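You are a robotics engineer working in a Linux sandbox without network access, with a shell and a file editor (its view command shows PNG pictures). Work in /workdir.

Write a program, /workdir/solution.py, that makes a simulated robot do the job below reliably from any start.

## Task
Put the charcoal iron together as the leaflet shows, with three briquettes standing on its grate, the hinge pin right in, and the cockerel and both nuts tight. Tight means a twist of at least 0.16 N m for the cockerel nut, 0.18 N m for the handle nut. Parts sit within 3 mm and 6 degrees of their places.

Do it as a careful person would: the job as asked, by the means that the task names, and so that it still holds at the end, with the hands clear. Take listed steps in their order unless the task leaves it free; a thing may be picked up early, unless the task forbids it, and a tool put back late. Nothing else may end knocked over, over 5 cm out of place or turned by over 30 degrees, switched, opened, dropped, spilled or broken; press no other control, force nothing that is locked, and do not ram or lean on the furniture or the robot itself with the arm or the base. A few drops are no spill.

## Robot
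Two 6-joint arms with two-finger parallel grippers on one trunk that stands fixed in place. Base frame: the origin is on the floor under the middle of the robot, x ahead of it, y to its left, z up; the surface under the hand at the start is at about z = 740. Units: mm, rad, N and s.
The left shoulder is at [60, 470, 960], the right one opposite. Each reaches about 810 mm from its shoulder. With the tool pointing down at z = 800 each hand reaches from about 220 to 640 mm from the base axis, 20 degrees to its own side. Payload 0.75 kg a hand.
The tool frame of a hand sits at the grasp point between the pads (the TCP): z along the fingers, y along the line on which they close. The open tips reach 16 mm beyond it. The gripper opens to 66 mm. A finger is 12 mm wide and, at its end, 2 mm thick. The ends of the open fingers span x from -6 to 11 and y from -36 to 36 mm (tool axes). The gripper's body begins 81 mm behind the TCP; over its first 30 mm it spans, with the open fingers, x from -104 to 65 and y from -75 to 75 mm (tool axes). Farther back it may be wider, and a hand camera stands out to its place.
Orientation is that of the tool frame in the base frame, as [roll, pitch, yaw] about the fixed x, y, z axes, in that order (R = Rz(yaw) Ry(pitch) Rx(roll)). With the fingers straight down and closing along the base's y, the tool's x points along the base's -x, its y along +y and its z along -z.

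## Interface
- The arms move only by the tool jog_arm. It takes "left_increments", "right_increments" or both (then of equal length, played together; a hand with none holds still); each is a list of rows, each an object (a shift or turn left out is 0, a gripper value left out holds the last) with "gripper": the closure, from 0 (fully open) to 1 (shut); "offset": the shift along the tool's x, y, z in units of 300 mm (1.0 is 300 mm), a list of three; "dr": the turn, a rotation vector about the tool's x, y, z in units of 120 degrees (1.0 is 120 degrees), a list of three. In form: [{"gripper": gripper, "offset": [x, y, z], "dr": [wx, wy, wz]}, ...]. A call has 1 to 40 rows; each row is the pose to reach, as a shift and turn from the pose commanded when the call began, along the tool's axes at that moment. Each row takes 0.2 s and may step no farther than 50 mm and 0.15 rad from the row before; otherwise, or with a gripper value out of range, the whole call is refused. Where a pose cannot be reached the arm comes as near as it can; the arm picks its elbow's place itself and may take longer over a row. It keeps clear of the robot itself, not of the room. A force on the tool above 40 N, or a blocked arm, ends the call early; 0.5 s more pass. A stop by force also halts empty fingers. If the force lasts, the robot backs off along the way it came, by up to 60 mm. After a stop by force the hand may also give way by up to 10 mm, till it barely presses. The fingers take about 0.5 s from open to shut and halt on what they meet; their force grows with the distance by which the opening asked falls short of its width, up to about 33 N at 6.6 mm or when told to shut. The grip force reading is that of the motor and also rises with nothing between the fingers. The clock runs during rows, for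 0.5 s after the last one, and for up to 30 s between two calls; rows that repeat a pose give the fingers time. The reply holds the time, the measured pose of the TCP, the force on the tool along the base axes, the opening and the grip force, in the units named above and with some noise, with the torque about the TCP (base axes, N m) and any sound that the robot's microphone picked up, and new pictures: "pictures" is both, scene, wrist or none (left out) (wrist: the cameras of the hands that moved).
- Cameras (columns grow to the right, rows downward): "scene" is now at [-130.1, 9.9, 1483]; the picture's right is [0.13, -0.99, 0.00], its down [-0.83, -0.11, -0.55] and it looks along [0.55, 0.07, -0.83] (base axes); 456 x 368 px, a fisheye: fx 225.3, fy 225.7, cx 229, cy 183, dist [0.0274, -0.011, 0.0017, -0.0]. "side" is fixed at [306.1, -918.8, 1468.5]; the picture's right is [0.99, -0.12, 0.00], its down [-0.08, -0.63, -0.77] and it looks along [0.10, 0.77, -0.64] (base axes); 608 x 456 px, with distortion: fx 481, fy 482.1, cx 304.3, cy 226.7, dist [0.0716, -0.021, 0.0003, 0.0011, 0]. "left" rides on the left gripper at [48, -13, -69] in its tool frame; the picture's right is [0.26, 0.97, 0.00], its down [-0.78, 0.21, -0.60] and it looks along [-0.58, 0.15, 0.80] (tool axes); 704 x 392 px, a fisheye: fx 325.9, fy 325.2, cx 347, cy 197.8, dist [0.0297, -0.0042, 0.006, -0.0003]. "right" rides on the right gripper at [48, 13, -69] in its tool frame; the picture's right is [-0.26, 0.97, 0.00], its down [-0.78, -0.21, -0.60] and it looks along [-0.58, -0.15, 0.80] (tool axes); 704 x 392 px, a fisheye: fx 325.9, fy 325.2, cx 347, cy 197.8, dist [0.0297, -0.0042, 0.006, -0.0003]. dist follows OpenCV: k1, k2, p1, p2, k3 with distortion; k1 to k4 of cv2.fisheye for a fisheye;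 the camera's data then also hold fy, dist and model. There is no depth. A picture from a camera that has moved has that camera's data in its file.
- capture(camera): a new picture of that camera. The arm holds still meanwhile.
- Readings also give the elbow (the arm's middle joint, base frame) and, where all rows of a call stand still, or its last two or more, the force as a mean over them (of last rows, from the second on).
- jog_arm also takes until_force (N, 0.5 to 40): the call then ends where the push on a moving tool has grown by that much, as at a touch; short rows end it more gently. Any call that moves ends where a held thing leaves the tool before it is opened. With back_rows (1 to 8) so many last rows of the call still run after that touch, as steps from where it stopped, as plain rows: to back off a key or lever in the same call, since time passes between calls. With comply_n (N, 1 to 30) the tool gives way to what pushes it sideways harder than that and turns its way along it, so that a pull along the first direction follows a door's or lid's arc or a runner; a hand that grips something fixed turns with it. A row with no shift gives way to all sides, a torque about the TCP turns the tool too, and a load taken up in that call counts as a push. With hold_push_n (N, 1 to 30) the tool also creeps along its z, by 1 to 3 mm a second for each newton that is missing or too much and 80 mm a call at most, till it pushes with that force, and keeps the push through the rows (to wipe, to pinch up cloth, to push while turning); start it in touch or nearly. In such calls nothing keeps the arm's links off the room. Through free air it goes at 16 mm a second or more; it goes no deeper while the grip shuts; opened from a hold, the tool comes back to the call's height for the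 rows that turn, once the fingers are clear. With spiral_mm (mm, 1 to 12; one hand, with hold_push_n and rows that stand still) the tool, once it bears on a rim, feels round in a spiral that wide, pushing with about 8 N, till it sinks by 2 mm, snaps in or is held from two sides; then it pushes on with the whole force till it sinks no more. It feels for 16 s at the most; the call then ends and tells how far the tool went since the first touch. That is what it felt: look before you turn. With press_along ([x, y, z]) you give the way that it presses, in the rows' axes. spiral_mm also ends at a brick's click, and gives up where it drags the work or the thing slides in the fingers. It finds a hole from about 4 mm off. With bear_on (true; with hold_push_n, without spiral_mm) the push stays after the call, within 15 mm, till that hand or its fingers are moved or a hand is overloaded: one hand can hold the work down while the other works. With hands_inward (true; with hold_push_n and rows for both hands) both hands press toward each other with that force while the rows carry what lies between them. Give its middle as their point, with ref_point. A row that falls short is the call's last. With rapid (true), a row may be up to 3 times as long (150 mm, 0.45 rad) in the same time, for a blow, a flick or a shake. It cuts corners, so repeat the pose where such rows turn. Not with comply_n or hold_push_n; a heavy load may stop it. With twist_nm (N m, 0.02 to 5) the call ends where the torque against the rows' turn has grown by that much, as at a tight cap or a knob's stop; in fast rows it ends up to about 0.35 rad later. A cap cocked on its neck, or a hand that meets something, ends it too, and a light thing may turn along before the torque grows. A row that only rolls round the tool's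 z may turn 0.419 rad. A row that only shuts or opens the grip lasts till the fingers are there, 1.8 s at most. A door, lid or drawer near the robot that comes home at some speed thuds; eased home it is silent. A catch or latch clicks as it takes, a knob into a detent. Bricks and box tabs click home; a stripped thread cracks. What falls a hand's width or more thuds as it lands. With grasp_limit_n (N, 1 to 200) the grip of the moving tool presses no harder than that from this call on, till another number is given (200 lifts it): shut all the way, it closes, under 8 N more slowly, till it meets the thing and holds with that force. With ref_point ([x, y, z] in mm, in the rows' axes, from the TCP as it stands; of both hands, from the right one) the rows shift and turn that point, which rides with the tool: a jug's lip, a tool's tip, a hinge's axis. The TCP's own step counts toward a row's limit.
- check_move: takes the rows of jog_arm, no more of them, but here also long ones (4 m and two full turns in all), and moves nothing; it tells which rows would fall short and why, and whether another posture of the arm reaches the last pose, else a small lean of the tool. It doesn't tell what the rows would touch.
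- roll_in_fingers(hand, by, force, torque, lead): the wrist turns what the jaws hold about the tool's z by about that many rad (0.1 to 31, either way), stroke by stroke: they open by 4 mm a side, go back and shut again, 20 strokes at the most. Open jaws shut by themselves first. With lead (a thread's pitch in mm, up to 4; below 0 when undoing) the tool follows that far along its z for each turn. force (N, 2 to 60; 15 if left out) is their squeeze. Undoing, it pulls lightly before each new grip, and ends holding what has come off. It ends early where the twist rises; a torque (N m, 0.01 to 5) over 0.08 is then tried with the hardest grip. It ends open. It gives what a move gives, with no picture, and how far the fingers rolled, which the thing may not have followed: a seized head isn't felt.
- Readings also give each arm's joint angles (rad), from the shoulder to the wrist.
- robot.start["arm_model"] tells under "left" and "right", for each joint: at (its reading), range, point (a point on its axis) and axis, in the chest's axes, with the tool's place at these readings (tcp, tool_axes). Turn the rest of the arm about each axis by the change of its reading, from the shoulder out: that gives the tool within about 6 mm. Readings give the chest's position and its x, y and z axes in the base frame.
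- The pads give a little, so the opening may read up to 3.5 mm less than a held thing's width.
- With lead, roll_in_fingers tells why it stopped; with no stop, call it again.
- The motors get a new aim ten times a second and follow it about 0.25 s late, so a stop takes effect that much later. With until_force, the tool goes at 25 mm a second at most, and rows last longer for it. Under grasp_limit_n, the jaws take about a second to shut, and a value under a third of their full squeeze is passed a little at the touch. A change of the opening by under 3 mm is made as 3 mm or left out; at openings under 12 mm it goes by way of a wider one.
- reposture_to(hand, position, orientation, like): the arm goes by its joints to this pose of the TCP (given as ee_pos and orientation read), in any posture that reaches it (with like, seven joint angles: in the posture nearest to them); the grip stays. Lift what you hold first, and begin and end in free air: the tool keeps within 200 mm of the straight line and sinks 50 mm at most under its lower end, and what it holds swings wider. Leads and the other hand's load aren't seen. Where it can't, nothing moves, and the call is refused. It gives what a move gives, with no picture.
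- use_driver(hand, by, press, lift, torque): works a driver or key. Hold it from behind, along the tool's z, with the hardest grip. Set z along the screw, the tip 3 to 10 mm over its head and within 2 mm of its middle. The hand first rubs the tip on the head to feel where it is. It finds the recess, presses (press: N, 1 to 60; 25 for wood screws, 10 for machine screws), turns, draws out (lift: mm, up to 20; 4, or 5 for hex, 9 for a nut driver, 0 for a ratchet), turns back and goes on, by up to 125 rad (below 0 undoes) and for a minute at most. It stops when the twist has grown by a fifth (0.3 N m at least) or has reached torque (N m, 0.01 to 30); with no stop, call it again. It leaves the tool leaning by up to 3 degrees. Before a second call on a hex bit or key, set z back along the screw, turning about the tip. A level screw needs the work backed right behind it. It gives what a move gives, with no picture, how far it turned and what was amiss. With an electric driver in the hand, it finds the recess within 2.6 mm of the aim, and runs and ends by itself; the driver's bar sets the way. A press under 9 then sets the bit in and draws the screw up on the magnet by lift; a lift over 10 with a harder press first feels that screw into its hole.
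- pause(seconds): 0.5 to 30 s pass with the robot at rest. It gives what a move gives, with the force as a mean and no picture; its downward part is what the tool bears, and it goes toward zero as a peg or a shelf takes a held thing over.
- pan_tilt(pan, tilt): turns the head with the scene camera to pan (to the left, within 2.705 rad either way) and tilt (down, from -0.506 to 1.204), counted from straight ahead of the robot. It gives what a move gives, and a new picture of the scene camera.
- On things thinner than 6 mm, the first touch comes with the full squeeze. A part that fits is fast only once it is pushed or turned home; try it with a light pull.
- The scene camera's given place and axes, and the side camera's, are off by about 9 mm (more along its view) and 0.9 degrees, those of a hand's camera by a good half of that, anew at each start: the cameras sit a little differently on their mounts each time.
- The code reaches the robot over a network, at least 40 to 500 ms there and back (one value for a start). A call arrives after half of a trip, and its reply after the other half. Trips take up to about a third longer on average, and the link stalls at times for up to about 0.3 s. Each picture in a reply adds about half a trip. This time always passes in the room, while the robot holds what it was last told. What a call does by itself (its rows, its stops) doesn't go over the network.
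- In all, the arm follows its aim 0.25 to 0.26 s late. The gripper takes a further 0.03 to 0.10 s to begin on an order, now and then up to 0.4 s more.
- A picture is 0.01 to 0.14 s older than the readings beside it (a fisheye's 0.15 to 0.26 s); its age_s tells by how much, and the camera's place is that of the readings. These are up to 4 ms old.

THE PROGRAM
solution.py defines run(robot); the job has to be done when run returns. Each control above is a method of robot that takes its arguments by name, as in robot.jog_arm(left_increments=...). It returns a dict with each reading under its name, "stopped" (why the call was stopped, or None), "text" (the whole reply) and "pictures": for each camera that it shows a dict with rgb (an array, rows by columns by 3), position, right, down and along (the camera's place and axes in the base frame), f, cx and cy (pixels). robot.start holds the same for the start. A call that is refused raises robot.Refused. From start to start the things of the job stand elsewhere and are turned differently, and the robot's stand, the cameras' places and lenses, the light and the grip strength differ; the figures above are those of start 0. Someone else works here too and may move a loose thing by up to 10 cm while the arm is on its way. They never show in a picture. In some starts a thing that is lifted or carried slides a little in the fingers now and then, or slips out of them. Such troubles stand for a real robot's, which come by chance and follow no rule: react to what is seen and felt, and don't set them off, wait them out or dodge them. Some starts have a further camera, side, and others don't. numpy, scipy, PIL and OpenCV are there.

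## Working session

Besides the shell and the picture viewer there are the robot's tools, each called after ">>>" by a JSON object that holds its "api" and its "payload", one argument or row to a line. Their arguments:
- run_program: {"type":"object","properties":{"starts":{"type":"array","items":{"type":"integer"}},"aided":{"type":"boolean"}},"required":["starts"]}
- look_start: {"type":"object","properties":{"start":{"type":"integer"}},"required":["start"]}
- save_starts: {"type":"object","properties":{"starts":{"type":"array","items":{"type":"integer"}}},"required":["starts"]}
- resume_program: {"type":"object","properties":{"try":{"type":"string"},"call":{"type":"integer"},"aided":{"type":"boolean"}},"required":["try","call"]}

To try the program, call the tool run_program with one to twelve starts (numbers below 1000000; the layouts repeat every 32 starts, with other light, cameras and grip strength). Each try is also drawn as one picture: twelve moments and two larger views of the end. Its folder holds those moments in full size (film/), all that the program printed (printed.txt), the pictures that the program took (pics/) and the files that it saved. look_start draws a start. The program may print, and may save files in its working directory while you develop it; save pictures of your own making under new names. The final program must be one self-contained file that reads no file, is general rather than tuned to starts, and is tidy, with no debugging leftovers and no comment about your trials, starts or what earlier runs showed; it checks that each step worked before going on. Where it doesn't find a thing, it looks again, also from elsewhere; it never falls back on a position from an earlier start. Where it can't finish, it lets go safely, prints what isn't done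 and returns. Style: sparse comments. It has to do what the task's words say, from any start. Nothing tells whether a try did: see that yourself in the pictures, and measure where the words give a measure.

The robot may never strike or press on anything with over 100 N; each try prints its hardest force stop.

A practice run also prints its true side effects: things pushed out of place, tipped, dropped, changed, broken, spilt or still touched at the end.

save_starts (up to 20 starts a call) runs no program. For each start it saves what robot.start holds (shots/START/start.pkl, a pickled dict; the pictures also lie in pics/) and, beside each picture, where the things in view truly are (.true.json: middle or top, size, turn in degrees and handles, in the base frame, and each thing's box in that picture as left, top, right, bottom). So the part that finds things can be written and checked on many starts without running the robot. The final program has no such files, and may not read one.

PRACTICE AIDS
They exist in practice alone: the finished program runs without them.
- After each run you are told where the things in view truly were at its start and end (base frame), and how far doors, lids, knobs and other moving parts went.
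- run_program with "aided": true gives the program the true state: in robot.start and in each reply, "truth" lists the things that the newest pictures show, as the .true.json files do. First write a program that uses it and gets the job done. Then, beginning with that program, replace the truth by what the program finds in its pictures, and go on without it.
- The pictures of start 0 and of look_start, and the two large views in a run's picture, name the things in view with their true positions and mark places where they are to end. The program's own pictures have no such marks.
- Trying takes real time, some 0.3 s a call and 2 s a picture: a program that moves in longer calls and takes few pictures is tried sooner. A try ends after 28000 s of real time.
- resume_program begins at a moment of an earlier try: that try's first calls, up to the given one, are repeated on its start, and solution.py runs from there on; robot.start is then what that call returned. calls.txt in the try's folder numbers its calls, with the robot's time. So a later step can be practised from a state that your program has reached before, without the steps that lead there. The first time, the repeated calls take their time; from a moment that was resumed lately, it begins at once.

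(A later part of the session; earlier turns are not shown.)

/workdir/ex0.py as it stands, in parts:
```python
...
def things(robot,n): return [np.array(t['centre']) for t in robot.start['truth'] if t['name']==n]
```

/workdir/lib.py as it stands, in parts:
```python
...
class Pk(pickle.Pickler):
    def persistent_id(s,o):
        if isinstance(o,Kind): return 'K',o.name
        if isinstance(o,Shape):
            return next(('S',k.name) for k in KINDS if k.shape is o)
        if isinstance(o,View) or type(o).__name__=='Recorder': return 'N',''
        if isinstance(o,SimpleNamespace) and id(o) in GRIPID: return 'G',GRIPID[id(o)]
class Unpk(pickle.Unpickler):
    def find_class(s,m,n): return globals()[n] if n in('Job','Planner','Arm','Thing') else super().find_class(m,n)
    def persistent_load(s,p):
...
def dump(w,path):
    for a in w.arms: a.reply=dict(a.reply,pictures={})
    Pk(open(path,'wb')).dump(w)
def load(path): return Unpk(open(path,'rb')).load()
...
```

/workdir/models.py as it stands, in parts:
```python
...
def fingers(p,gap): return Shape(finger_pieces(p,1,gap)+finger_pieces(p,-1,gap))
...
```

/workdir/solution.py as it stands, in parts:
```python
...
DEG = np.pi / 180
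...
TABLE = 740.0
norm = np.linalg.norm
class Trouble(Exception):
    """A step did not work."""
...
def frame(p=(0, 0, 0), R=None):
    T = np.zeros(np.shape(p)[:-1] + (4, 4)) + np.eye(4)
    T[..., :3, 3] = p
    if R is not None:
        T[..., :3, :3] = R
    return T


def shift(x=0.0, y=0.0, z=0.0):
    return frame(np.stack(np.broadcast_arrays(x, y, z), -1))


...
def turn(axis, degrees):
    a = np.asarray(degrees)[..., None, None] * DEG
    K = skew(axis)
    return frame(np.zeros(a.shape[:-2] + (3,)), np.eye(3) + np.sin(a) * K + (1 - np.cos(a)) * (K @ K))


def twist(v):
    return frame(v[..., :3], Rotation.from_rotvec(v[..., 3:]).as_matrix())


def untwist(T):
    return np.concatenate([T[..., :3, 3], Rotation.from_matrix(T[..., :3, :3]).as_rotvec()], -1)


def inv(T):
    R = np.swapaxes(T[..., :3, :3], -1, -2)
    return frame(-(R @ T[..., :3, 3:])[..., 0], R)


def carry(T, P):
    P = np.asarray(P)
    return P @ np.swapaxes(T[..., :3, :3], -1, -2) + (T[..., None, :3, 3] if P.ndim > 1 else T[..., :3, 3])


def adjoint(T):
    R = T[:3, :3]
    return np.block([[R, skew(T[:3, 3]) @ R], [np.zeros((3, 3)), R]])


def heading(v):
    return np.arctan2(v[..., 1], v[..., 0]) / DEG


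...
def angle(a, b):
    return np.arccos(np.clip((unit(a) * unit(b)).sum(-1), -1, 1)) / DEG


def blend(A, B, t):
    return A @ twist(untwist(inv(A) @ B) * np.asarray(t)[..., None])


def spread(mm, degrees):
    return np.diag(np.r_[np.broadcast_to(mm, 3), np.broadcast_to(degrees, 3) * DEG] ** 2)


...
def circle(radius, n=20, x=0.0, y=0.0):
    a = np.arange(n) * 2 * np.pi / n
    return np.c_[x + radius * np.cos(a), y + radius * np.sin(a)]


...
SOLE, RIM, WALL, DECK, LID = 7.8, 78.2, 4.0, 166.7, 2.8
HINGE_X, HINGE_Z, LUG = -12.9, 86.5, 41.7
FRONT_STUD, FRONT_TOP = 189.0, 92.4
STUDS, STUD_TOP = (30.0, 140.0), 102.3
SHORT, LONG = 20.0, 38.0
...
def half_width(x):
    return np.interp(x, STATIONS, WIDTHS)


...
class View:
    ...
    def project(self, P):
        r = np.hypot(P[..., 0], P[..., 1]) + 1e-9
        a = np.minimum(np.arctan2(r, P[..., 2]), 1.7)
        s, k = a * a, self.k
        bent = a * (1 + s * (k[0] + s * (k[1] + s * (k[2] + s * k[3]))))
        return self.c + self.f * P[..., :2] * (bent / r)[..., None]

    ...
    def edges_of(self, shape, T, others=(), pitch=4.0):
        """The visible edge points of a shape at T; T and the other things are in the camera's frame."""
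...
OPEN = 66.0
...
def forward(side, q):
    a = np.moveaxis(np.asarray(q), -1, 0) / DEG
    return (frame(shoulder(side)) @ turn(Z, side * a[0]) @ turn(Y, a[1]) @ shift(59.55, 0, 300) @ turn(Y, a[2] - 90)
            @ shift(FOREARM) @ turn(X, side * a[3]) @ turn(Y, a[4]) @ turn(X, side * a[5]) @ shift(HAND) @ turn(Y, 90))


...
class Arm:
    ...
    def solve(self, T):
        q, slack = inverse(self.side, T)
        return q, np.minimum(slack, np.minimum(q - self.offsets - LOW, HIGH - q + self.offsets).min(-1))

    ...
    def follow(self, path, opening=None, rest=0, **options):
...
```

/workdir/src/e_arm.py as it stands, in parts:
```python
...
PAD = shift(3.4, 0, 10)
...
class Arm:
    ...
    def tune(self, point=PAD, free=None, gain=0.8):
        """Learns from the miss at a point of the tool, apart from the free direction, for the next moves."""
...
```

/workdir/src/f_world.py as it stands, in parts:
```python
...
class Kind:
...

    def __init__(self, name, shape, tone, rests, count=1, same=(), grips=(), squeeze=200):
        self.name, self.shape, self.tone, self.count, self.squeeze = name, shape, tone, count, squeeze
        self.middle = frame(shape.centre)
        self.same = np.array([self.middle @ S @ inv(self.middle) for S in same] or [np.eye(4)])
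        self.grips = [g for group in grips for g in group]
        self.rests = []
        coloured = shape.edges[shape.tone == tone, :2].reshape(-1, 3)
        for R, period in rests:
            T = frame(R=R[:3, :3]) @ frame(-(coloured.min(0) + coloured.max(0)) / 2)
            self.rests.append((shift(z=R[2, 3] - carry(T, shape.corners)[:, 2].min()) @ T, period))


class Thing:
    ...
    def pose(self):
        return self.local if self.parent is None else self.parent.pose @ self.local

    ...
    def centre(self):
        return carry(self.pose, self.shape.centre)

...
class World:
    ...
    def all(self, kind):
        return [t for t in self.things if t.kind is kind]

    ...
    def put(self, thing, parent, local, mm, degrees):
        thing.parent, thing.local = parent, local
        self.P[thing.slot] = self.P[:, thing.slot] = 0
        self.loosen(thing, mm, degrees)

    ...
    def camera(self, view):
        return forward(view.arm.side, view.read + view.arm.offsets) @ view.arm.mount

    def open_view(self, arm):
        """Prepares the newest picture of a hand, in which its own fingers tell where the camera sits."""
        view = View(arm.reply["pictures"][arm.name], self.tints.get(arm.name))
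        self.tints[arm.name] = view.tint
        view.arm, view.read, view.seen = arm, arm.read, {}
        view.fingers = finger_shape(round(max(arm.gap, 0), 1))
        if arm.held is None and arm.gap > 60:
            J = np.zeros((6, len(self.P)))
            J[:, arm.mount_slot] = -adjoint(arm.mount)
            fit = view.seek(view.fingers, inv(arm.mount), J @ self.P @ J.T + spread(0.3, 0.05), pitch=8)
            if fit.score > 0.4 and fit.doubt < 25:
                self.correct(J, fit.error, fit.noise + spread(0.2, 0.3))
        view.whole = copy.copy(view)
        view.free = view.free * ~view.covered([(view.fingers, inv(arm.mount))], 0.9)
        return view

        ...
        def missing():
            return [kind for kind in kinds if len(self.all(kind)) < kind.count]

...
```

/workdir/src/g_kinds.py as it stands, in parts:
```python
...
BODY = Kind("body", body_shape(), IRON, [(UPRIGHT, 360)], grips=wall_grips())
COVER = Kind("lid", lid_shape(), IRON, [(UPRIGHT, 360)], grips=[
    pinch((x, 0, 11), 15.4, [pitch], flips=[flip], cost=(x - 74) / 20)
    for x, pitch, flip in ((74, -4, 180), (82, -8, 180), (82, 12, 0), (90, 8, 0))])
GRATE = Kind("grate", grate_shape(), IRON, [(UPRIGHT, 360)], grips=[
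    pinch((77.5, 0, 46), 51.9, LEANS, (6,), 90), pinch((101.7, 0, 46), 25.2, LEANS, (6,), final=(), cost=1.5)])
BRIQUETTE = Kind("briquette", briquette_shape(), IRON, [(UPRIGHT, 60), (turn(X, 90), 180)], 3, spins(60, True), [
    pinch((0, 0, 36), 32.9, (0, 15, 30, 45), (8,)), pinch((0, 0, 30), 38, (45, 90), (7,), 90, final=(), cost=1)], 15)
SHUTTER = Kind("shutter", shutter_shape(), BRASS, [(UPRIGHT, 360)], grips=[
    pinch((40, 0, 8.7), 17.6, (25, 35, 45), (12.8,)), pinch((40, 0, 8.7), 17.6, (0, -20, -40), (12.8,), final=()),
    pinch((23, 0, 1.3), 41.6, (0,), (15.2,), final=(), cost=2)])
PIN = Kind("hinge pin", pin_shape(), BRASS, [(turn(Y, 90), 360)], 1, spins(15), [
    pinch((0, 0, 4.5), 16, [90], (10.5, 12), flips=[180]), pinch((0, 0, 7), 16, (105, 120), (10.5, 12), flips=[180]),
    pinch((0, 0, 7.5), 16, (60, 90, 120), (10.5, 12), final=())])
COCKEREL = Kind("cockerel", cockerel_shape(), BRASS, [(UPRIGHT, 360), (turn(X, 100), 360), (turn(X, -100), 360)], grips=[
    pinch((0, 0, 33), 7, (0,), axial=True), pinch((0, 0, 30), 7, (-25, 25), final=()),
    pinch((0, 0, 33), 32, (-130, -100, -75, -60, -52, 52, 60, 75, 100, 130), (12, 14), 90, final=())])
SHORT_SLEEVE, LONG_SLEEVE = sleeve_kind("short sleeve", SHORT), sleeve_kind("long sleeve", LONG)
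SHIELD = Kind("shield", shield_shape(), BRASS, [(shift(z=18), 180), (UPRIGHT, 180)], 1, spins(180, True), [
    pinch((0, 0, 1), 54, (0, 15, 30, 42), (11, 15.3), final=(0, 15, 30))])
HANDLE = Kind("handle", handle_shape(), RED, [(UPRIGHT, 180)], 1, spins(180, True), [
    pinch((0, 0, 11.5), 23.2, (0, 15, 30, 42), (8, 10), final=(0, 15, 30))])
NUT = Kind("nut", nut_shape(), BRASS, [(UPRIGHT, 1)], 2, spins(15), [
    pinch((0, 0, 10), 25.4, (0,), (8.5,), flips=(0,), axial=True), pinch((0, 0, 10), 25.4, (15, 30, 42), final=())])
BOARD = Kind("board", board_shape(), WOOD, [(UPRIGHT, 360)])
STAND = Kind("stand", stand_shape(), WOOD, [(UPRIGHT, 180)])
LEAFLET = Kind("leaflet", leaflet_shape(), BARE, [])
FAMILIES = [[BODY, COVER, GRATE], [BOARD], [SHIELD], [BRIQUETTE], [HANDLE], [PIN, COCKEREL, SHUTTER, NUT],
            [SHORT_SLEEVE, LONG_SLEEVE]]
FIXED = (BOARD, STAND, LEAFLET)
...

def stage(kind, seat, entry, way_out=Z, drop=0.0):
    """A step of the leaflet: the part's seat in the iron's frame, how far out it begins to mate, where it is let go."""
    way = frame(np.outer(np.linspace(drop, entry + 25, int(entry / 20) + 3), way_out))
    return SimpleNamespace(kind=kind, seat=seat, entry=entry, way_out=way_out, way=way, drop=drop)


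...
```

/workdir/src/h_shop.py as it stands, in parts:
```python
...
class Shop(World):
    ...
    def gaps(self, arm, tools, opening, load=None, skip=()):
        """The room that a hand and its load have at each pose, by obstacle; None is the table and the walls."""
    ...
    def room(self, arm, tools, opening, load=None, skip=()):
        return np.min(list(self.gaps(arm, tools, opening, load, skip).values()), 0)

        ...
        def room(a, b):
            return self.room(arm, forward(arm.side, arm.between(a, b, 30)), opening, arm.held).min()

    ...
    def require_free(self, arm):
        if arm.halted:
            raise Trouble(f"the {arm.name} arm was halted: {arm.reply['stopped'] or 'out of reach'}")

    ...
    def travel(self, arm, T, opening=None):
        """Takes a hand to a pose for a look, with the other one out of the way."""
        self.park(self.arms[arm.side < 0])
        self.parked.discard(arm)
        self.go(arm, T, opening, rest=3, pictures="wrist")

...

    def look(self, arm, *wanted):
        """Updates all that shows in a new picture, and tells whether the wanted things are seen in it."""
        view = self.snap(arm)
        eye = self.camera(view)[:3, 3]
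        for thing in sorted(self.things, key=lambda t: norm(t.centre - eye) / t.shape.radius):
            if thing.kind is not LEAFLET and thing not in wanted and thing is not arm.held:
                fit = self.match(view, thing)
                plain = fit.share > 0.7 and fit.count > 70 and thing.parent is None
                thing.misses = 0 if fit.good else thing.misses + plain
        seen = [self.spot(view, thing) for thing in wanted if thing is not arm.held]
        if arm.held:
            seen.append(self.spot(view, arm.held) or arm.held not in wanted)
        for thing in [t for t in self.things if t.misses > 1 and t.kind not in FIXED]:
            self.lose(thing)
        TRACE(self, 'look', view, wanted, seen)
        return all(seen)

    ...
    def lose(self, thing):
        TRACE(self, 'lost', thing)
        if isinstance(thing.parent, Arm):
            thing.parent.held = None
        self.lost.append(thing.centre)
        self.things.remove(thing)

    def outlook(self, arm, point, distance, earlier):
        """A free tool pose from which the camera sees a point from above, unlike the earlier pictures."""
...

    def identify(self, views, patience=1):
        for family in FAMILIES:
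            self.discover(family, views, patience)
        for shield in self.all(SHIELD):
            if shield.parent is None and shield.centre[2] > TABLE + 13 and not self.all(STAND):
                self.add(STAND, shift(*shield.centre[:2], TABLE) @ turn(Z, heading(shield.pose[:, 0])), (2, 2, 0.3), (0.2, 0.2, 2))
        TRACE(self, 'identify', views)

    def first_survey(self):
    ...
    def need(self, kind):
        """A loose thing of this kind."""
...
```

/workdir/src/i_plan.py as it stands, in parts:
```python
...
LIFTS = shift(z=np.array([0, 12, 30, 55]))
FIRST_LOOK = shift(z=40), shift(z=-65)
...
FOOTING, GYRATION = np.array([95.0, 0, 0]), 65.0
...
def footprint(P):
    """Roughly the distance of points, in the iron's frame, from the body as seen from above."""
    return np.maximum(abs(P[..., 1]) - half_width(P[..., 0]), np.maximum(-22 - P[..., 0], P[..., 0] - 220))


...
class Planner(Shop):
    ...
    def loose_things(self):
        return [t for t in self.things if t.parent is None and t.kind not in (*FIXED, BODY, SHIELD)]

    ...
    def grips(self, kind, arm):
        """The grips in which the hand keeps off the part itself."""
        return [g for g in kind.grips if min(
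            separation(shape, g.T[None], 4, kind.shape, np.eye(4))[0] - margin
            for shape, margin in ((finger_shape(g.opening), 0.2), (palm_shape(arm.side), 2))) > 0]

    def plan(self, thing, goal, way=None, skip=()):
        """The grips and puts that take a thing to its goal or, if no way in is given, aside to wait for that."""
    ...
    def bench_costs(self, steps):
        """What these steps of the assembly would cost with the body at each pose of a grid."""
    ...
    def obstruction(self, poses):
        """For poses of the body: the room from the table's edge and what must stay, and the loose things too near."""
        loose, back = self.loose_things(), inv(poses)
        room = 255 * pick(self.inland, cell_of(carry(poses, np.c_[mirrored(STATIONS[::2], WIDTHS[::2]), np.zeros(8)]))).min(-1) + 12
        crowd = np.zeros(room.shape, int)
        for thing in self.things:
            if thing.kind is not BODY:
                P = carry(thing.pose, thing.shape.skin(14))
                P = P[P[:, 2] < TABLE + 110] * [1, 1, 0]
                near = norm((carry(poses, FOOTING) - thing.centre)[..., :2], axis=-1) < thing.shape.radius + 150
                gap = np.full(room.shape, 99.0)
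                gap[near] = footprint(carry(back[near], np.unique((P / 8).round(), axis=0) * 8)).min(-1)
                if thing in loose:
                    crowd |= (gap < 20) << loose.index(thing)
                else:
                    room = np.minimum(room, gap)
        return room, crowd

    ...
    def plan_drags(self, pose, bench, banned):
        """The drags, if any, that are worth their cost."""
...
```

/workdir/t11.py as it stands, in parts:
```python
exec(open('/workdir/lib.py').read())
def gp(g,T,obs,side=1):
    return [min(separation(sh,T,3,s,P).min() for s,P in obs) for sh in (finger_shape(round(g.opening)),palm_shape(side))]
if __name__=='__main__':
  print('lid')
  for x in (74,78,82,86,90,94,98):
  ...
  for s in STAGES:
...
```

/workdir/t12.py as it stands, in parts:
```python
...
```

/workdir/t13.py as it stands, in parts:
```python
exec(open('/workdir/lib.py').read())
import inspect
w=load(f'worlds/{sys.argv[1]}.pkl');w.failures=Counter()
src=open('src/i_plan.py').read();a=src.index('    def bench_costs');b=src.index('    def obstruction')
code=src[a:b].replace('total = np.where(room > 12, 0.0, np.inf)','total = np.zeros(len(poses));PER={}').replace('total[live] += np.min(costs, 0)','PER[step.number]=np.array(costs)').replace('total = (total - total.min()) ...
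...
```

View /workdir/v/a.png

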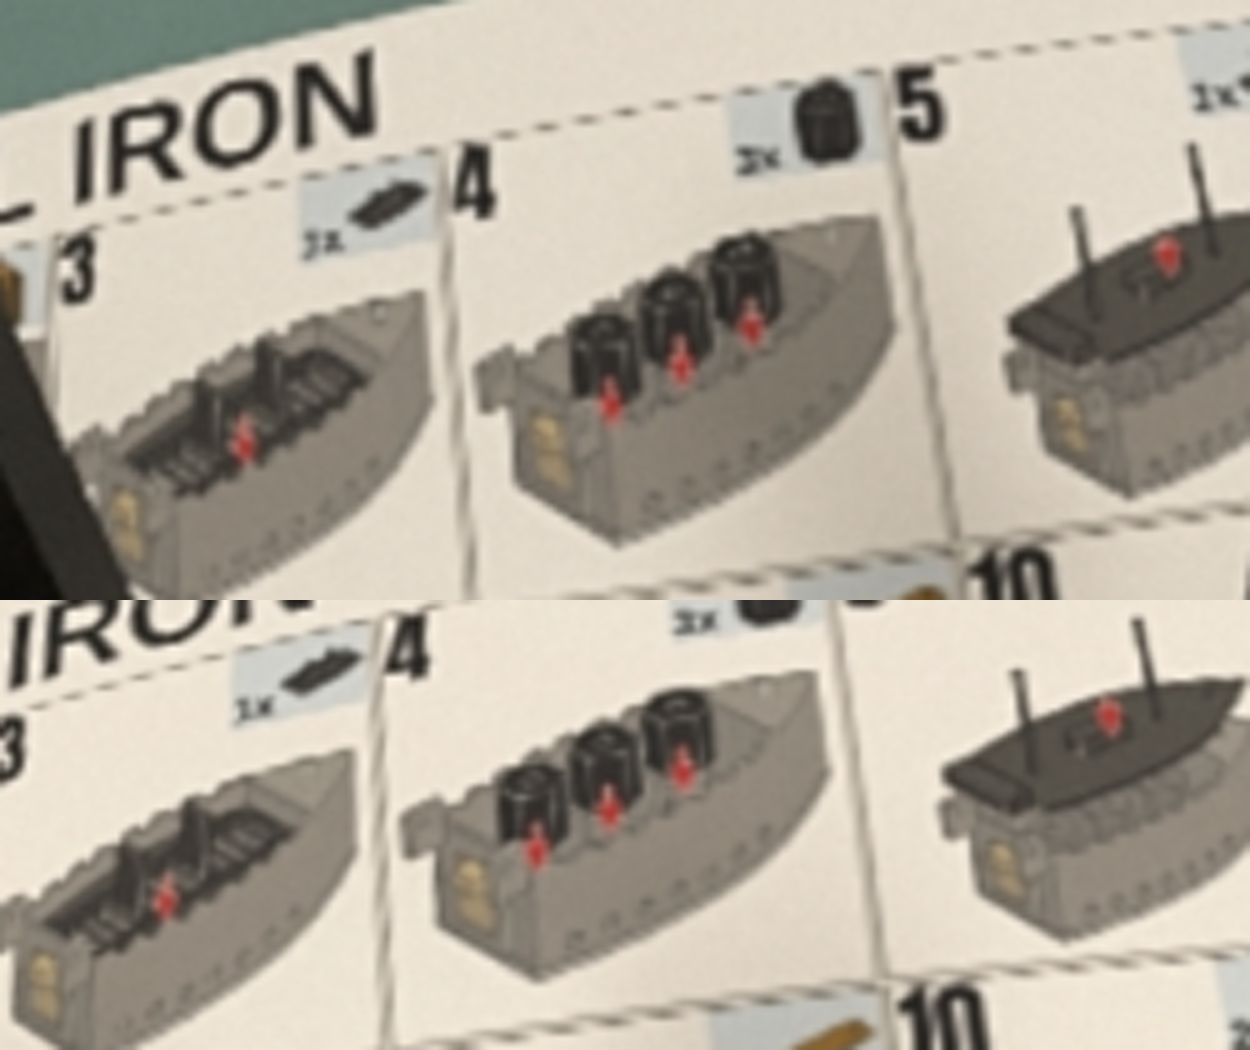

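```bash
cd /workdir && export OMP_NUM_THREADS=1 && python3 - <<'E'
p='src/g_kinds.py';s=open(p).read()
a=s.index('def stage(')
s=s[:a]+'''class Step:
    """A step of the leaflet.

    The part begins to mate at entry mm from its seat along way_out, with its point tip, and is let go at drop mm.
    """

    def __init__(self, kind, seat, entry, way_out=Z, drop=0.0, tip=(0, 0, 0)):
        self.kind, self.seat, self.entry, self.way_out, self.drop, self.tip = kind, seat, entry, way_out, drop, frame(tip)
        self.way = frame(np.outer(np.linspace(drop, entry + 25, int(entry / 20) + 3), way_out))

    @property
    def number(self):
        return STEPS.index(self)


def on_studs(kind, height, xs=STUDS, drop=0.0):
    return [Step(kind, shift(x, 0, RIM + height), STUD_TOP - height, drop=drop) for x in xs]


STEPS = [Step(SHUTTER, shift(-0.4, 0, 16.5) @ turn(Y, -90), 30),
         Step(GRATE, shift(5.3, 0, SOLE), RIM - SOLE - 4, tip=(80, 0, 6)),
         *(Step(BRIQUETTE, shift(x, 0, SOLE + 9.5) @ turn(Z, 30), 48) for x in (131.7, 82.8, 34)),
         Step(COVER, shift(z=RIM), 17, tip=(85, 0, 0)),
         Step(PIN, shift(HINGE_X, -LUG - 16, HINGE_Z) @ turn(X, -90), 88, -Y, tip=(0, 0, 100)),
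         Step(COCKEREL, shift(FRONT_STUD, 0, RIM + LID), FRONT_TOP - RIM - LID),
         *on_studs(SHORT_SLEEVE, LID, drop=6), *on_studs(SHIELD, LID + SHORT, [np.mean(STUDS)], 10),
         *on_studs(LONG_SLEEVE, LID + SHORT + 2), *on_studs(HANDLE, LID + SHORT + 2 + LONG, [np.mean(STUDS)]),
         *on_studs(NUT, LID + SHORT + 2 + LONG + 23)]
'''
s=s.replace("grips=(), squeeze=200","grips=(), squeeze=40")
open(p,'w').write(s)
p='src/f_world.py';s=open(p).read()
s=s.replace("grips=(), squeeze=200","grips=(), squeeze=40")
open(p,'w').write(s)
p='src/i_plan.py';s=open(p).read()
s=s.replace("STAGES","STEPS")
s=s.replace('''    return np.maximum(abs(P[..., 1]) - half_width(P[..., 0]), np.maximum(-22 - P[..., 0], P[..., 0] - 220))''',
'''    rear = np.where(P[..., 2] > 10, -22, 0)
    return np.maximum(abs(P[..., 1]) - half_width(P[..., 0]), np.maximum(rear - P[..., 0], P[..., 0] - 220))''')
s=s.replace('''                P = P[P[:, 2] < TABLE + 110] * [1, 1, 0]
''','''                P = P[P[:, 2] < TABLE + 110]
                P[:, 2] = TABLE + 30 * (thing.kind is not BOARD)
''')
open(p,'w').write(s)
E
sed -i 's/STAGES/STEPS/g' t9.py t10.py t11.py t12.py t13.py
cat > src/j_hands.py <<'E'


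# Taking parts and putting them down

class Hands(Planner):
    def glide(self, arm, T, step=12, **options):
        arm.glide(T, step, **options)
        self.require_free(arm)

    def home_in(self, arm, T, point, within=0.7, free=None):
        """Corrects the tool's place until a point of it is where the pose T puts it."""
        for _ in range(3):
            arm.tune(point, free)
            self.glide(arm, T, 6)
            miss = arm.miss(point)
            if norm(miss if free is None else np.cross(miss, free)) < within:
                break
        TRACE(self, 'home', arm, miss)
        return miss

    def reach(self, thing, arm, grip, same):
        """Brings the open fingers round a thing."""
        def aim(height=0):
            return shift(z=height) @ thing.pose @ same @ grip.T

        first = FIRST_LOOK[0] @ aim() @ FIRST_LOOK[1]
        self.travel(arm, first, OPEN if self.room(arm, first[None], OPEN)[0] > 5 else grip.opening)
        self.failures[arm, grip] += 0.7
        if not self.look(arm, thing):
            self.lose(thing)
            raise Trouble(f"the {thing.kind.name} is not where it was")
        for height in (28, 12):
            if arm.solve(LIFTS @ aim())[1].min() < 0 or self.room(arm, LIFTS @ aim(), grip.opening, skip=[thing]).min() < -0.3:
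                raise Trouble(f"there is no room to grip the {thing.kind.name}")
            arm.tune(grip.pads)
            self.glide(arm, aim(height), 20, opening=grip.opening, rest=3, pictures="wrist")
            self.look(arm, thing, only=True)
        if norm(self.home_in(arm, aim(), grip.pads)) > 2.5:
            raise Trouble(f"the fingers did not get round the {thing.kind.name}")

    def close(self, arm, kind, grip):
        arm.grip(0, grasp_limit_n=kind.squeeze)
        TRACE(self, 'close', arm, grip)
        if not -4.5 < arm.gap - grip.width < 3:
            arm.grip(max(grip.opening, min(arm.gap + 6, OPEN)))
            raise Trouble(f"the {kind.name} was not gripped well")

    def take(self, thing, link):
        arm, grip = link.arm, link.grip
        self.reach(thing, arm, grip, link.same)
        self.close(arm, thing.kind, grip)
        pads = link.same @ grip.T @ grip.pads
        off = untwist(inv(arm.pose @ grip.pads) @ thing.pose @ pads) * [1, 0, 1, 0, 1, 0]
        self.put(thing, arm, grip.pads @ twist(off) @ inv(pads), (0.8, 0.3, 0.8), (1, 2, 1))
        arm.held, thing.grip, arm.width = thing, grip, arm.gap
        self.glide(arm, shift(z=55) @ forward(arm.side, arm.goal), 10, rest=3, pictures="wrist")
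        self.inspect(arm)
        self.failures[arm, grip] -= 0.7

    def inspect(self, arm, *wanted):
        """Looks at what the hand holds, and at other things."""
        thing = arm.held
        if arm.gap < min(arm.width - 3, 3):
            raise Trouble(f"the {thing.kind.name} slipped out")
        return self.look(arm, *wanted)

    def bear(self, arm, aim, point, way_out, beyond=(2, 5, 8)):
        """Moves on past a pose till the load bears on something, and tells how far short of the pose that is."""
        for depth in beyond:
            self.glide(arm, frame(-depth * way_out) @ aim, 4)
            if arm.miss(point) @ way_out < -1.6:
                break
        short = (arm.pose @ point - aim @ point)[:3, 3] @ way_out
        TRACE(self, 'bear', arm, short, arm.miss(point))
        return short

    def let_go(self, arm, opening, way_out):
        """Takes the push off what the hand holds and opens the fingers."""
        push = min(arm.miss() @ way_out + 0.7, 0)
        self.glide(arm, frame(-push * way_out) @ forward(arm.side, arm.goal), 4, rest=1)
        arm.grip(opening)
        arm.held = None

    def set_down(self, thing, link):
        arm = thing.parent

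        def aim(height=0):
            return shift(z=height) @ link.pose @ inv(thing.local)

        self.travel(arm, aim(40))
        self.inspect(arm)
        if min(gap[0] for key, gap in self.gaps(arm, aim()[None], thing.grip.opening, thing).items() if key) < 0:
            raise Trouble(f"the place for the {thing.kind.name} is taken")
        arm.tune()
        self.glide(arm, aim(7))
        arm.tune()
        self.bear(arm, aim(), PAD, Z)
        rest = frame((arm.pose @ thing.local - link.pose)[:3, 3] * [1, 1, 0]) @ link.pose
        self.let_go(arm, thing.grip.opening, Z)
        self.put(thing, None, rest, (2, 2, 0.4), (0.3, 0.3, 3))
        self.glide(arm, aim_up(arm, 50), rest=3, pictures="wrist")
        if not self.look(arm, thing):
            self.lose(thing)

    def drag(self, body, move):
        arm, grip = move.arm, move.grip
        path = inv(body.pose) @ move.path
        self.reach(body, arm, grip, np.eye(4))
        self.close(arm, BODY, grip)
        hold = inv(body.pose) @ forward(arm.side, arm.goal)
        tools = np.concatenate([[body.pose], body.pose @ path]) @ hold
        tools = np.concatenate([blend(a, b, [0.5, 1]) for a, b in zip(tools, tools[1:])])
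        arm.follow(arm.solve(tools)[0], rest=2)
        TRACE(self, 'drag', arm)
        if not arm.halted:
            arm.glide(frame(arm.miss() * [1, 1, 0]) @ tools[-1], 7)
            TRACE(self, 'drag', arm)
        T = arm.pose @ inv(hold)
        point = carry(hold, grip.pads[:3, 3]) * [1, 1, 0]
        T = shift(*carry(T, point)[:2], TABLE) @ turn(Z, heading(T[:, 0])) @ frame(-point)
        self.put(body, None, T, (3, 3, 0.4), (0.2, 0.2, 0.5))
        A = adjoint(frame(point))
        self.P[body.slot, body.slot] += A @ spread(0, (0, 0, 7)) @ A.T
        arm.glide(T @ hold, 7)
        arm.grip(grip.opening + 6)
        self.glide(arm, aim_up(arm, 60), rest=3, pictures="wrist")
        seen = self.look(arm, body)
        TRACE(self, 'dragged', body, move, T)
        self.travel(arm, self.outlook(arm, body.centre * [1, 1, 0] + TABLE * Z, 260, []), OPEN)
        if not self.look(arm, body) and not seen:
            self.lose(body)
        TRACE(self, 'dragged', body, move, T)
        self.failures[arm, grip] -= 0.7


def aim_up(arm, height):
    return shift(z=height) @ forward(arm.side, arm.goal)
E
cat > src/k_job.py <<'E'


# The assembly

class Job(Hands):
    def __init__(self, robot):
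        super().__init__(robot)
        self.surveyed, self.bench, self.fitted = False, None, []

    def body(self):
        return self.need(BODY)

    def base(self, step):
        """The part on which a step builds, and the seat in its frame."""
        if step.seat[2, 3] > RIM + 1 and step.kind not in (PIN, COCKEREL):
            return self.all(COVER)[0], shift(z=-RIM) @ step.seat
        return self.body(), step.seat

    def engage(self, thing, step, same):
        """Brings a held part to where it begins to mate and a little way in."""
        arm, (base, seat) = thing.parent, self.base(step)

        def aim(out):
            return base.pose @ frame(out * step.way_out) @ seat @ same @ inv(thing.local)

        def tip():
            return thing.local @ inv(same) @ step.tip

        self.travel(arm, aim(step.entry + 25))
        if not self.inspect(arm, base):
            raise Trouble("the iron is not where it was")
        way_out = base.pose[:3, :3] @ step.way_out
        for attempt in range(6):
            for out in (12, 5)[attempt > 0:]:
                arm.tune(tip(), way_out if attempt else None)
                self.glide(arm, aim(step.entry + out), 8, rest=3, pictures="wrist")
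                self.inspect(arm, base, only=True)
            self.home_in(arm, aim(step.entry + 2.5), tip(), 0.45)
            self.glide(arm, aim(step.entry - 7), 3)
            TRACE(self, 'engage', arm, arm.miss(tip()), way_out)
            if arm.miss(tip()) @ way_out > -3:
                return aim, tip(), way_out
        raise Trouble(f"the {thing.kind.name} did not go in")

    def insert(self, thing, step, same):
        arm, (base, seat) = thing.parent, self.base(step)
        aim, tip, way_out = self.engage(thing, step, same)
        outs = np.linspace(step.entry - 7, step.drop + 1, int((step.entry - step.drop) / 20) + 2)[1:]
        for out in outs:
            self.glide(arm, aim(out), 6)
            TRACE(self, 'slide', arm, out, arm.miss(tip), way_out)
            if arm.miss(tip) @ way_out < -8:
                break
        short = self.bear(arm, aim(0), tip, way_out) if not step.drop else -arm.miss(tip) @ way_out
        if short > 3:
            self.glide(arm, aim(step.entry + 10), 8)
            raise Trouble(f"the {thing.kind.name} stuck {short:.0f} mm from its seat")
        self.let_go(arm, thing.grip.release, way_out)
        self.put(thing, base, seat @ same, 1.0, 1.0)
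        self.glide(arm, aim_up(arm, 25 + step.entry * step.way_out[2]), rest=3, pictures="wrist")
        self.look(arm, thing)
        TRACE(self, 'seated', thing, untwist(inv(seat @ same) @ thing.local))

    def goal(self, kind, body_pose):
        return body_pose @ next(step for step in STEPS[len(self.fitted):] if step.kind is kind).seat

    def clear_away(self, thing, body_pose):
        """Sets a thing down where it is out of the way."""
        for _ in range(6):
            chain = self.plan(thing, self.goal(thing.kind, body_pose))
            TRACE(self, 'plan', thing, chain)
            if chain is None:
                raise Trouble(f"the {thing.kind.name} cannot be moved aside")
            if thing.parent is None:
                self.take(thing, chain[0])
            else:
                self.set_down(thing, chain[1])
                if len(chain) == 2:
                    return

    def place_body(self):
        """Takes one step toward having the body where both arms can work on it; true once it is there."""
        for arm in self.arms:
            if arm.held:
                self.clear_away(arm.held, self.body().pose)
        body = self.body()
        if self.bench is None:
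            self.bench = self.bench_costs(STEPS[len(self.fitted):])
        moves = self.plan_drags(body.pose, self.bench, {key for key, n in self.failures.items() if n > 1.2})
        TRACE(self, 'drags', body, moves)
        end = moves[-1].path[-1] if moves else body.pose
        self.reserved = [carry(T, BODY.shape.corners * [1.1, 1.3, 1]) for move in moves for T in move.path]
        self.reserved.append(carry(end, ELBOW_ROOM))
        if not moves:
            return True
        crowd = [t for i, t in enumerate(self.loose_things()) if moves[0].crowd >> i & 1]
        if crowd:
            self.clear_away(crowd[0], end)
        else:
            self.drag(body, moves[0])
        return False

    def advance(self, step):
        """Takes one step toward having a part in its seat."""
        thing, body = self.need(step.kind), self.body()
        goal, way = body.pose @ step.seat, body.pose @ step.way @ inv(body.pose)
        chain = self.plan(thing, goal, way)
        TRACE(self, 'plan', thing, chain)
        if chain is None and thing.parent:
            self.clear_away(thing, body.pose)
        elif chain is None:
            others = [t for t in self.loose_things() if t is not thing]
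            chain = self.plan(thing, goal, way, others)
            for link in chain or ():
                for other in others:
                    if link.gaps[other] < 1.5:
                        self.reserved.append(carry(other.pose, other.shape.corners) + 0)
                        return self.clear_away(other, body.pose)
            raise Trouble(f"no way was found to bring the {step.kind.name} to its seat")
        elif thing.parent is None:
            self.take(thing, chain[0])
        elif len(chain) > 2:
            self.set_down(thing, chain[1])
        else:
            self.insert(thing, step, chain[1].same)
            self.fitted.append(thing)

    def recover(self):
        for arm in self.arms:
            if arm.held and arm.gap < min(arm.width - 3, 3):
                self.lose(arm.held)
                arm.grip(20)

    def work(self):
        troubles = 0
        while len(self.fitted) < len(STEPS):
            TRACE(self, 'step')
            try:
                if not self.surveyed:
                    self.first_survey()
                    self.surveyed, self.placed = True, False
                elif not self.placed:
                    self.placed = self.place_body()
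                else:
                    self.advance(STEPS[len(self.fitted)])
            except Trouble as trouble:
                print("Trouble:", trouble)
                troubles += 1
                if troubles > 3:
                    raise
                self.recover()


ELBOW_ROOM = np.array([(-50, -170, 0), (30, -170, 0), (240, -50, 0), (240, 50, 0), (120, 80, 0), (-50, 70, 0)])
E
python3 - <<'E'
p='/workdir/src/h_shop.py';s=open(p).read()
s=s.replace("def look(self, arm, *wanted):","def look(self, arm, *wanted, only=False):")
s=s.replace("""            if thing.kind is not LEAFLET and thing not in wanted and thing is not arm.held:
""","""            if not only and thing.kind is not LEAFLET and thing not in wanted and thing is not arm.held:
""")
open(p,'w').write(s)
p='/workdir/src/j_hands.py';s=open(p).read()
s=s.replace("def inspect(self, arm, *wanted):","def inspect(self, arm, *wanted, only=False):").replace("return self.look(arm, *wanted)","return self.look(arm, *wanted, only=only)")
open(p,'w').write(s)
p='/workdir/lib.py';s=open(p).read()
s=s.replace("if isinstance(o,SimpleNamespace) and id(o) in GRIPID","if isinstance(o,Grip) and id(o) in GRIPID").replace("('Job','Planner','Arm','Thing')","('Job','Planner','Arm','Thing','Grip')")
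open(p,'w').write(s)
E
cat > devtail.py <<'E'


# ---- dev only
import pickle,os,time,glob,json,traceback
cv2.setNumThreads(1)
np.set_printoptions(linewidth=200,suppress=True,precision=1)
class Recorder:
    def __init__(s,robot,n=0):
        s.robot=robot;s.start=robot.start;s.Refused=robot.Refused;s.n=n;s.log=[];s.keep('start',{},robot.start)
    def keep(s,name,kw,r):
        s.last=r;r=dict(r);r['pictures']={k:{a:b for a,b in p.items() if a!='rgb'} for k,p in r.get('pictures',{}).items()}
        s.log.append(dict(n=s.n,name=name,kw=kw,reply=r))
    def __getattr__(s,name):
        def f(**kw):
            s.n+=1;r=getattr(s.robot,name)(**kw);s.keep(name,kw,r);return r
        return f
    def save(s): pickle.dump(s.log,open('log.pkl','wb'))
KINDS=[k for f in FAMILIES for k in f]+[STAND,LEAFLET]
GRIPID={id(g):(k.name,i) for k in KINDS for i,g in enumerate(k.grips)}
class Pk(pickle.Pickler):
    def persistent_id(s,o):
        if isinstance(o,Kind): return 'K',o.name
        if isinstance(o,Shape): return next(('S',k.name) for k in KINDS if k.shape is o)
        if isinstance(o,(View,Recorder)): return 'N',''
        if isinstance(o,Grip) and id(o) in GRIPID: return 'G',GRIPID[id(o)]
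        if isinstance(o,type) and o.__name__ in('Job','Arm','Thing','Grip'): return 'C',o.__name__
class Unpk(pickle.Unpickler):
    def persistent_load(s,p):
        K={k.name:k for k in KINDS}
        return K[p[1]] if p[0]=='K' else K[p[1]].shape if p[0]=='S' else K[p[1][0]].grips[min(p[1][1],len(K[p[1][0]].grips)-1)] if p[0]=='G' else globals()[p[1]] if p[0]=='C' else None
def draw(w,v,z=1.,g=.7):
    im=cv2.resize((255*(v.rgb/255.)**g).astype(np.uint8)[...,::-1],None,fx=z,fy=z,interpolation=cv2.INTER_CUBIC);b=inv(w.camera(v))
    for t in w.things:
        if t.kind in FIXED or norm(carry(b,t.centre))>330: continue
        T=b@t.pose;e=(v.whole if t.parent is v.arm else v).edges_of(t.shape,T,[(o.shape,b@o.pose) for o in w.things if o is not t],pitch=5);uv=v.project(carry(T,e.P))
        for (x,y),r in zip((uv+.5)*z-.5,e.rim): cv2.circle(im,(int(x*16),int(y*16)),10,((0,0,255) if r else (0,255,0)) if t in v.seen else (255,0,0),-1,16,4)
    return im[::-1,::-1].copy()
def fmt(a):
    if isinstance(a,Arm): return f"{a.name[0]} gap{a.gap:.1f} F{a.force.round()}"
    if isinstance(a,Thing): return a.kind.name+str(a.centre.round())
    if isinstance(a,Grip): return f"w{a.width}"
    if isinstance(a,(float,np.floating)): return f"{a:.1f}"
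    return str(a)
def say(*a):
    print(f"{R.n} {R.last['time']:.0f}s",*[fmt(x) for x in a],file=LOG,flush=True)
def ckname(r): return f"{r['time']:.0f}_{r['left_ee_pos'][0]:.0f}_{r['right_ee_pos'][0]:.0f}"
class Stop(Exception): pass
def TRACE(w,what,*a):
    if what=='step':
        for arm in w.arms: arm.reply=dict(arm.reply,pictures={})
        w.call=R.n;w.sig=np.r_[R.last['time'],R.last['left_ee_pos'],R.last['right_ee_pos']]
        os.makedirs('ck',exist_ok=True);Pk(open(f'ck/{R.n}.pkl','wb')).dump(w);np.save(f'ck/{R.n}.npy',w.sig)
        say('== CK',len(w.fitted),f'cpu{time.process_time():.0f}')
        if len(w.fitted)>=STOP_AT: raise Stop
    elif what=='look':
        v,wanted,seen=a;os.makedirs('dbg',exist_ok=True)
        cv2.imwrite(f'dbg/{R.n:04d}.jpg',draw(w,v,1.5),[cv2.IMWRITE_JPEG_QUALITY,88])
        ts=list(wanted)+[t for t in [v.arm.held] if t and t not in wanted]
        say('look',v.arm.name[0],*[f"{t.kind.name}:{v.seen[t].score:.2f}{v.seen[t].error[:3]}{v.seen[t].error[3:]/DEG}" if t in v.seen else t.kind.name+':-' for t in ts])
    elif what=='identify': say('identify missing',[k.name for k in w.missing()])
    elif what=='plan': say('plan',a[0],' '.join(f"{l.arm.name[0]}{angle((l.pose@l.grip.T)[:3,2],-Z):.0f}@{carry(l.pose,a[0].shape.centre)[:2].round()}" for l in a[1]) if a[1] else 'NONE')
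    elif what=='drags':
        at=lambda T:f"{carry(T,FOOTING)[:2].round()}{heading(T[:,0]):.0f}"
        say('drags',at(a[0].pose),*[f"{d.arm.name[0]}{d.grip.T[:2,3].round()}n{len(d.path)}->{at(d.path[-1])}c{int(d.crowd).bit_count()}" for d in a[1]])
    elif what=='dragged':
        at=lambda T:f"{carry(T,FOOTING)[:2].round()}{heading(T[:,0]):.0f}"
        say('dragged',at(a[0].pose),'hand',at(a[2]),'plan',at(a[1].path[-1]))
    elif what=='drag': say(what,a[0],a[0].miss(),untwist(inv(forward(a[0].side,a[0].goal))@a[0].pose)[3:]/DEG,a[0].reply['stopped'])
    elif what=='seated': say(what,a[0],a[1][:3],a[1][3:]/DEG)
    else: say(what,*a)
_print=print
def print(*a,**k):
    if 'file' in k: return _print(*a,**k)
    _print(f"{R.n} {R.last['time']:.0f}s",*a);say('!!',*a)
def run(robot):
    global R,LOG
    LOG=open('trace.txt','w');R=Recorder(robot);job=None
    if robot.start['time']>5:
        r=robot.start;sig=np.r_[r['time'],r['left_ee_pos'],r['right_ee_pos']]
        fs=sorted(glob.glob('/workdir/runs/*/ck/*.npy'),key=os.path.getmtime)[::-1]
        f=min(fs,key=lambda f:norm((np.load(f)-sig)*([.02]+[1]*6)).round(1));_print('resume',f[14:],norm(np.load(f)-sig).round(1))
        job=Unpk(open(f[:-3]+'pkl','rb')).load();R.n=job.call
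        for a in job.arms: a.robot=R;a.take(dict(r,pictures={}))
    try:
        job=job or Job(R);job.work()
    except Stop: pass
    except Exception: say(traceback.format_exc());_print(traceback.format_exc()[-400:])
    finally: R.save();_print('fitted',len(job.fitted),'calls',R.n,'t',R.last['time'],'cpu',round(time.process_time()))
E
cat > mk.sh <<'E'
#!/bin/bash
cd /workdir; cat src/*.py devtail.py > solution.py; echo "STOP_AT=${1:-99}" >> solution.py; python3 -c "
exec(open('solution.py').read())" && echo built
E
chmod +x mk.sh; ./mk.sh 2; python3 t11.py | tail -16 | head -6; python3 t12.py 5,6,8,12,27
```

```text
built
shutter 0:4/45(1/1) 1:4/34(1/1) 2:4/40(1/1) 3:4/31(1/1) 4:1/37(0/1) 5:3/37(1/1)
grate 0:16/25(1/1) 1:16/25(1/1) 2:15/16(1/1) 3:10/17(1/1) 4:10/17(1/1) 5:15/16(1/1) 6:7/14(1/1) 7:2/18(1/1) 8:2/18(1/1) 9:7/14(1/1) 10:-1/12(0/1) 11:-5/17(0/1) 12:-5/17(0/1) 13:-1/13(0/1)
briquette 0:2/26(4/6) 1:2/26(4/6) 2:-0/19(0/6) 3:0/16(0/6) 4:-2/5(0/6) 5:-2/4(0/6) 6:-5/-2(0/6) 7:-3/-2(0/6)
briquette 0:2/26(4/6) 1:2/26(4/6) 2:0/16(0/6) 3:1/14(0/6) 4:-2/6(0/6) 5:-1/4(0/6) 6:-2/1(0/6) 7:-2/-2(0/6)
briquette 0:1/26(0/6) 1:1/26(0/6) 2:0/16(0/6) 3:1/16(0/6) 4:-2/11(0/6) 5:-2/5(0/6) 6:-4/-1(0/6) 7:-3/-2(0/6)
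lid 0:16/43(1/1) 1:16/40(1/1) 2:16/36(1/1) 3:16/40(1/1)
5 3 37 (305,15,84)3.7 (290,15,96)5.0 (380,-45,-24)5.8 (320,15,72)6.9 (380,-45,-12)7.4 (380,-30,-36)7.4 (335,15,48)10.8
6 3 13 (365,0,84)5.1 (365,0,72)5.1 (395,-45,-24)7.5 (350,-15,96)7.6 (395,30,60)9.5 (395,45,48)10.2 (395,-30,-36)10.4
8 3 3 (380,-30,-24)7.0 (320,30,84)7.5 (290,30,96)8.2 (320,30,72)9.9 (320,0,-132)10.7 (365,60,36)10.7 (365,45,24)11.7
12 3 3 (350,-45,84)5.4 (350,-45,96)6.2 (365,-15,72)8.5 (395,-45,-24)8.7 (350,-60,-96)10.8 (395,-30,-36)11.8 (365,-30,-84)13.3
27 2 29 (365,60,84)3.5 (365,60,72)4.3 (350,60,96)5.6 (395,45,48)6.2 (410,90,36)6.4 (395,45,60)6.9 (410,75,24)8.7
```

```bash
cd /workdir && ./mk.sh 5
```

```text
built
```

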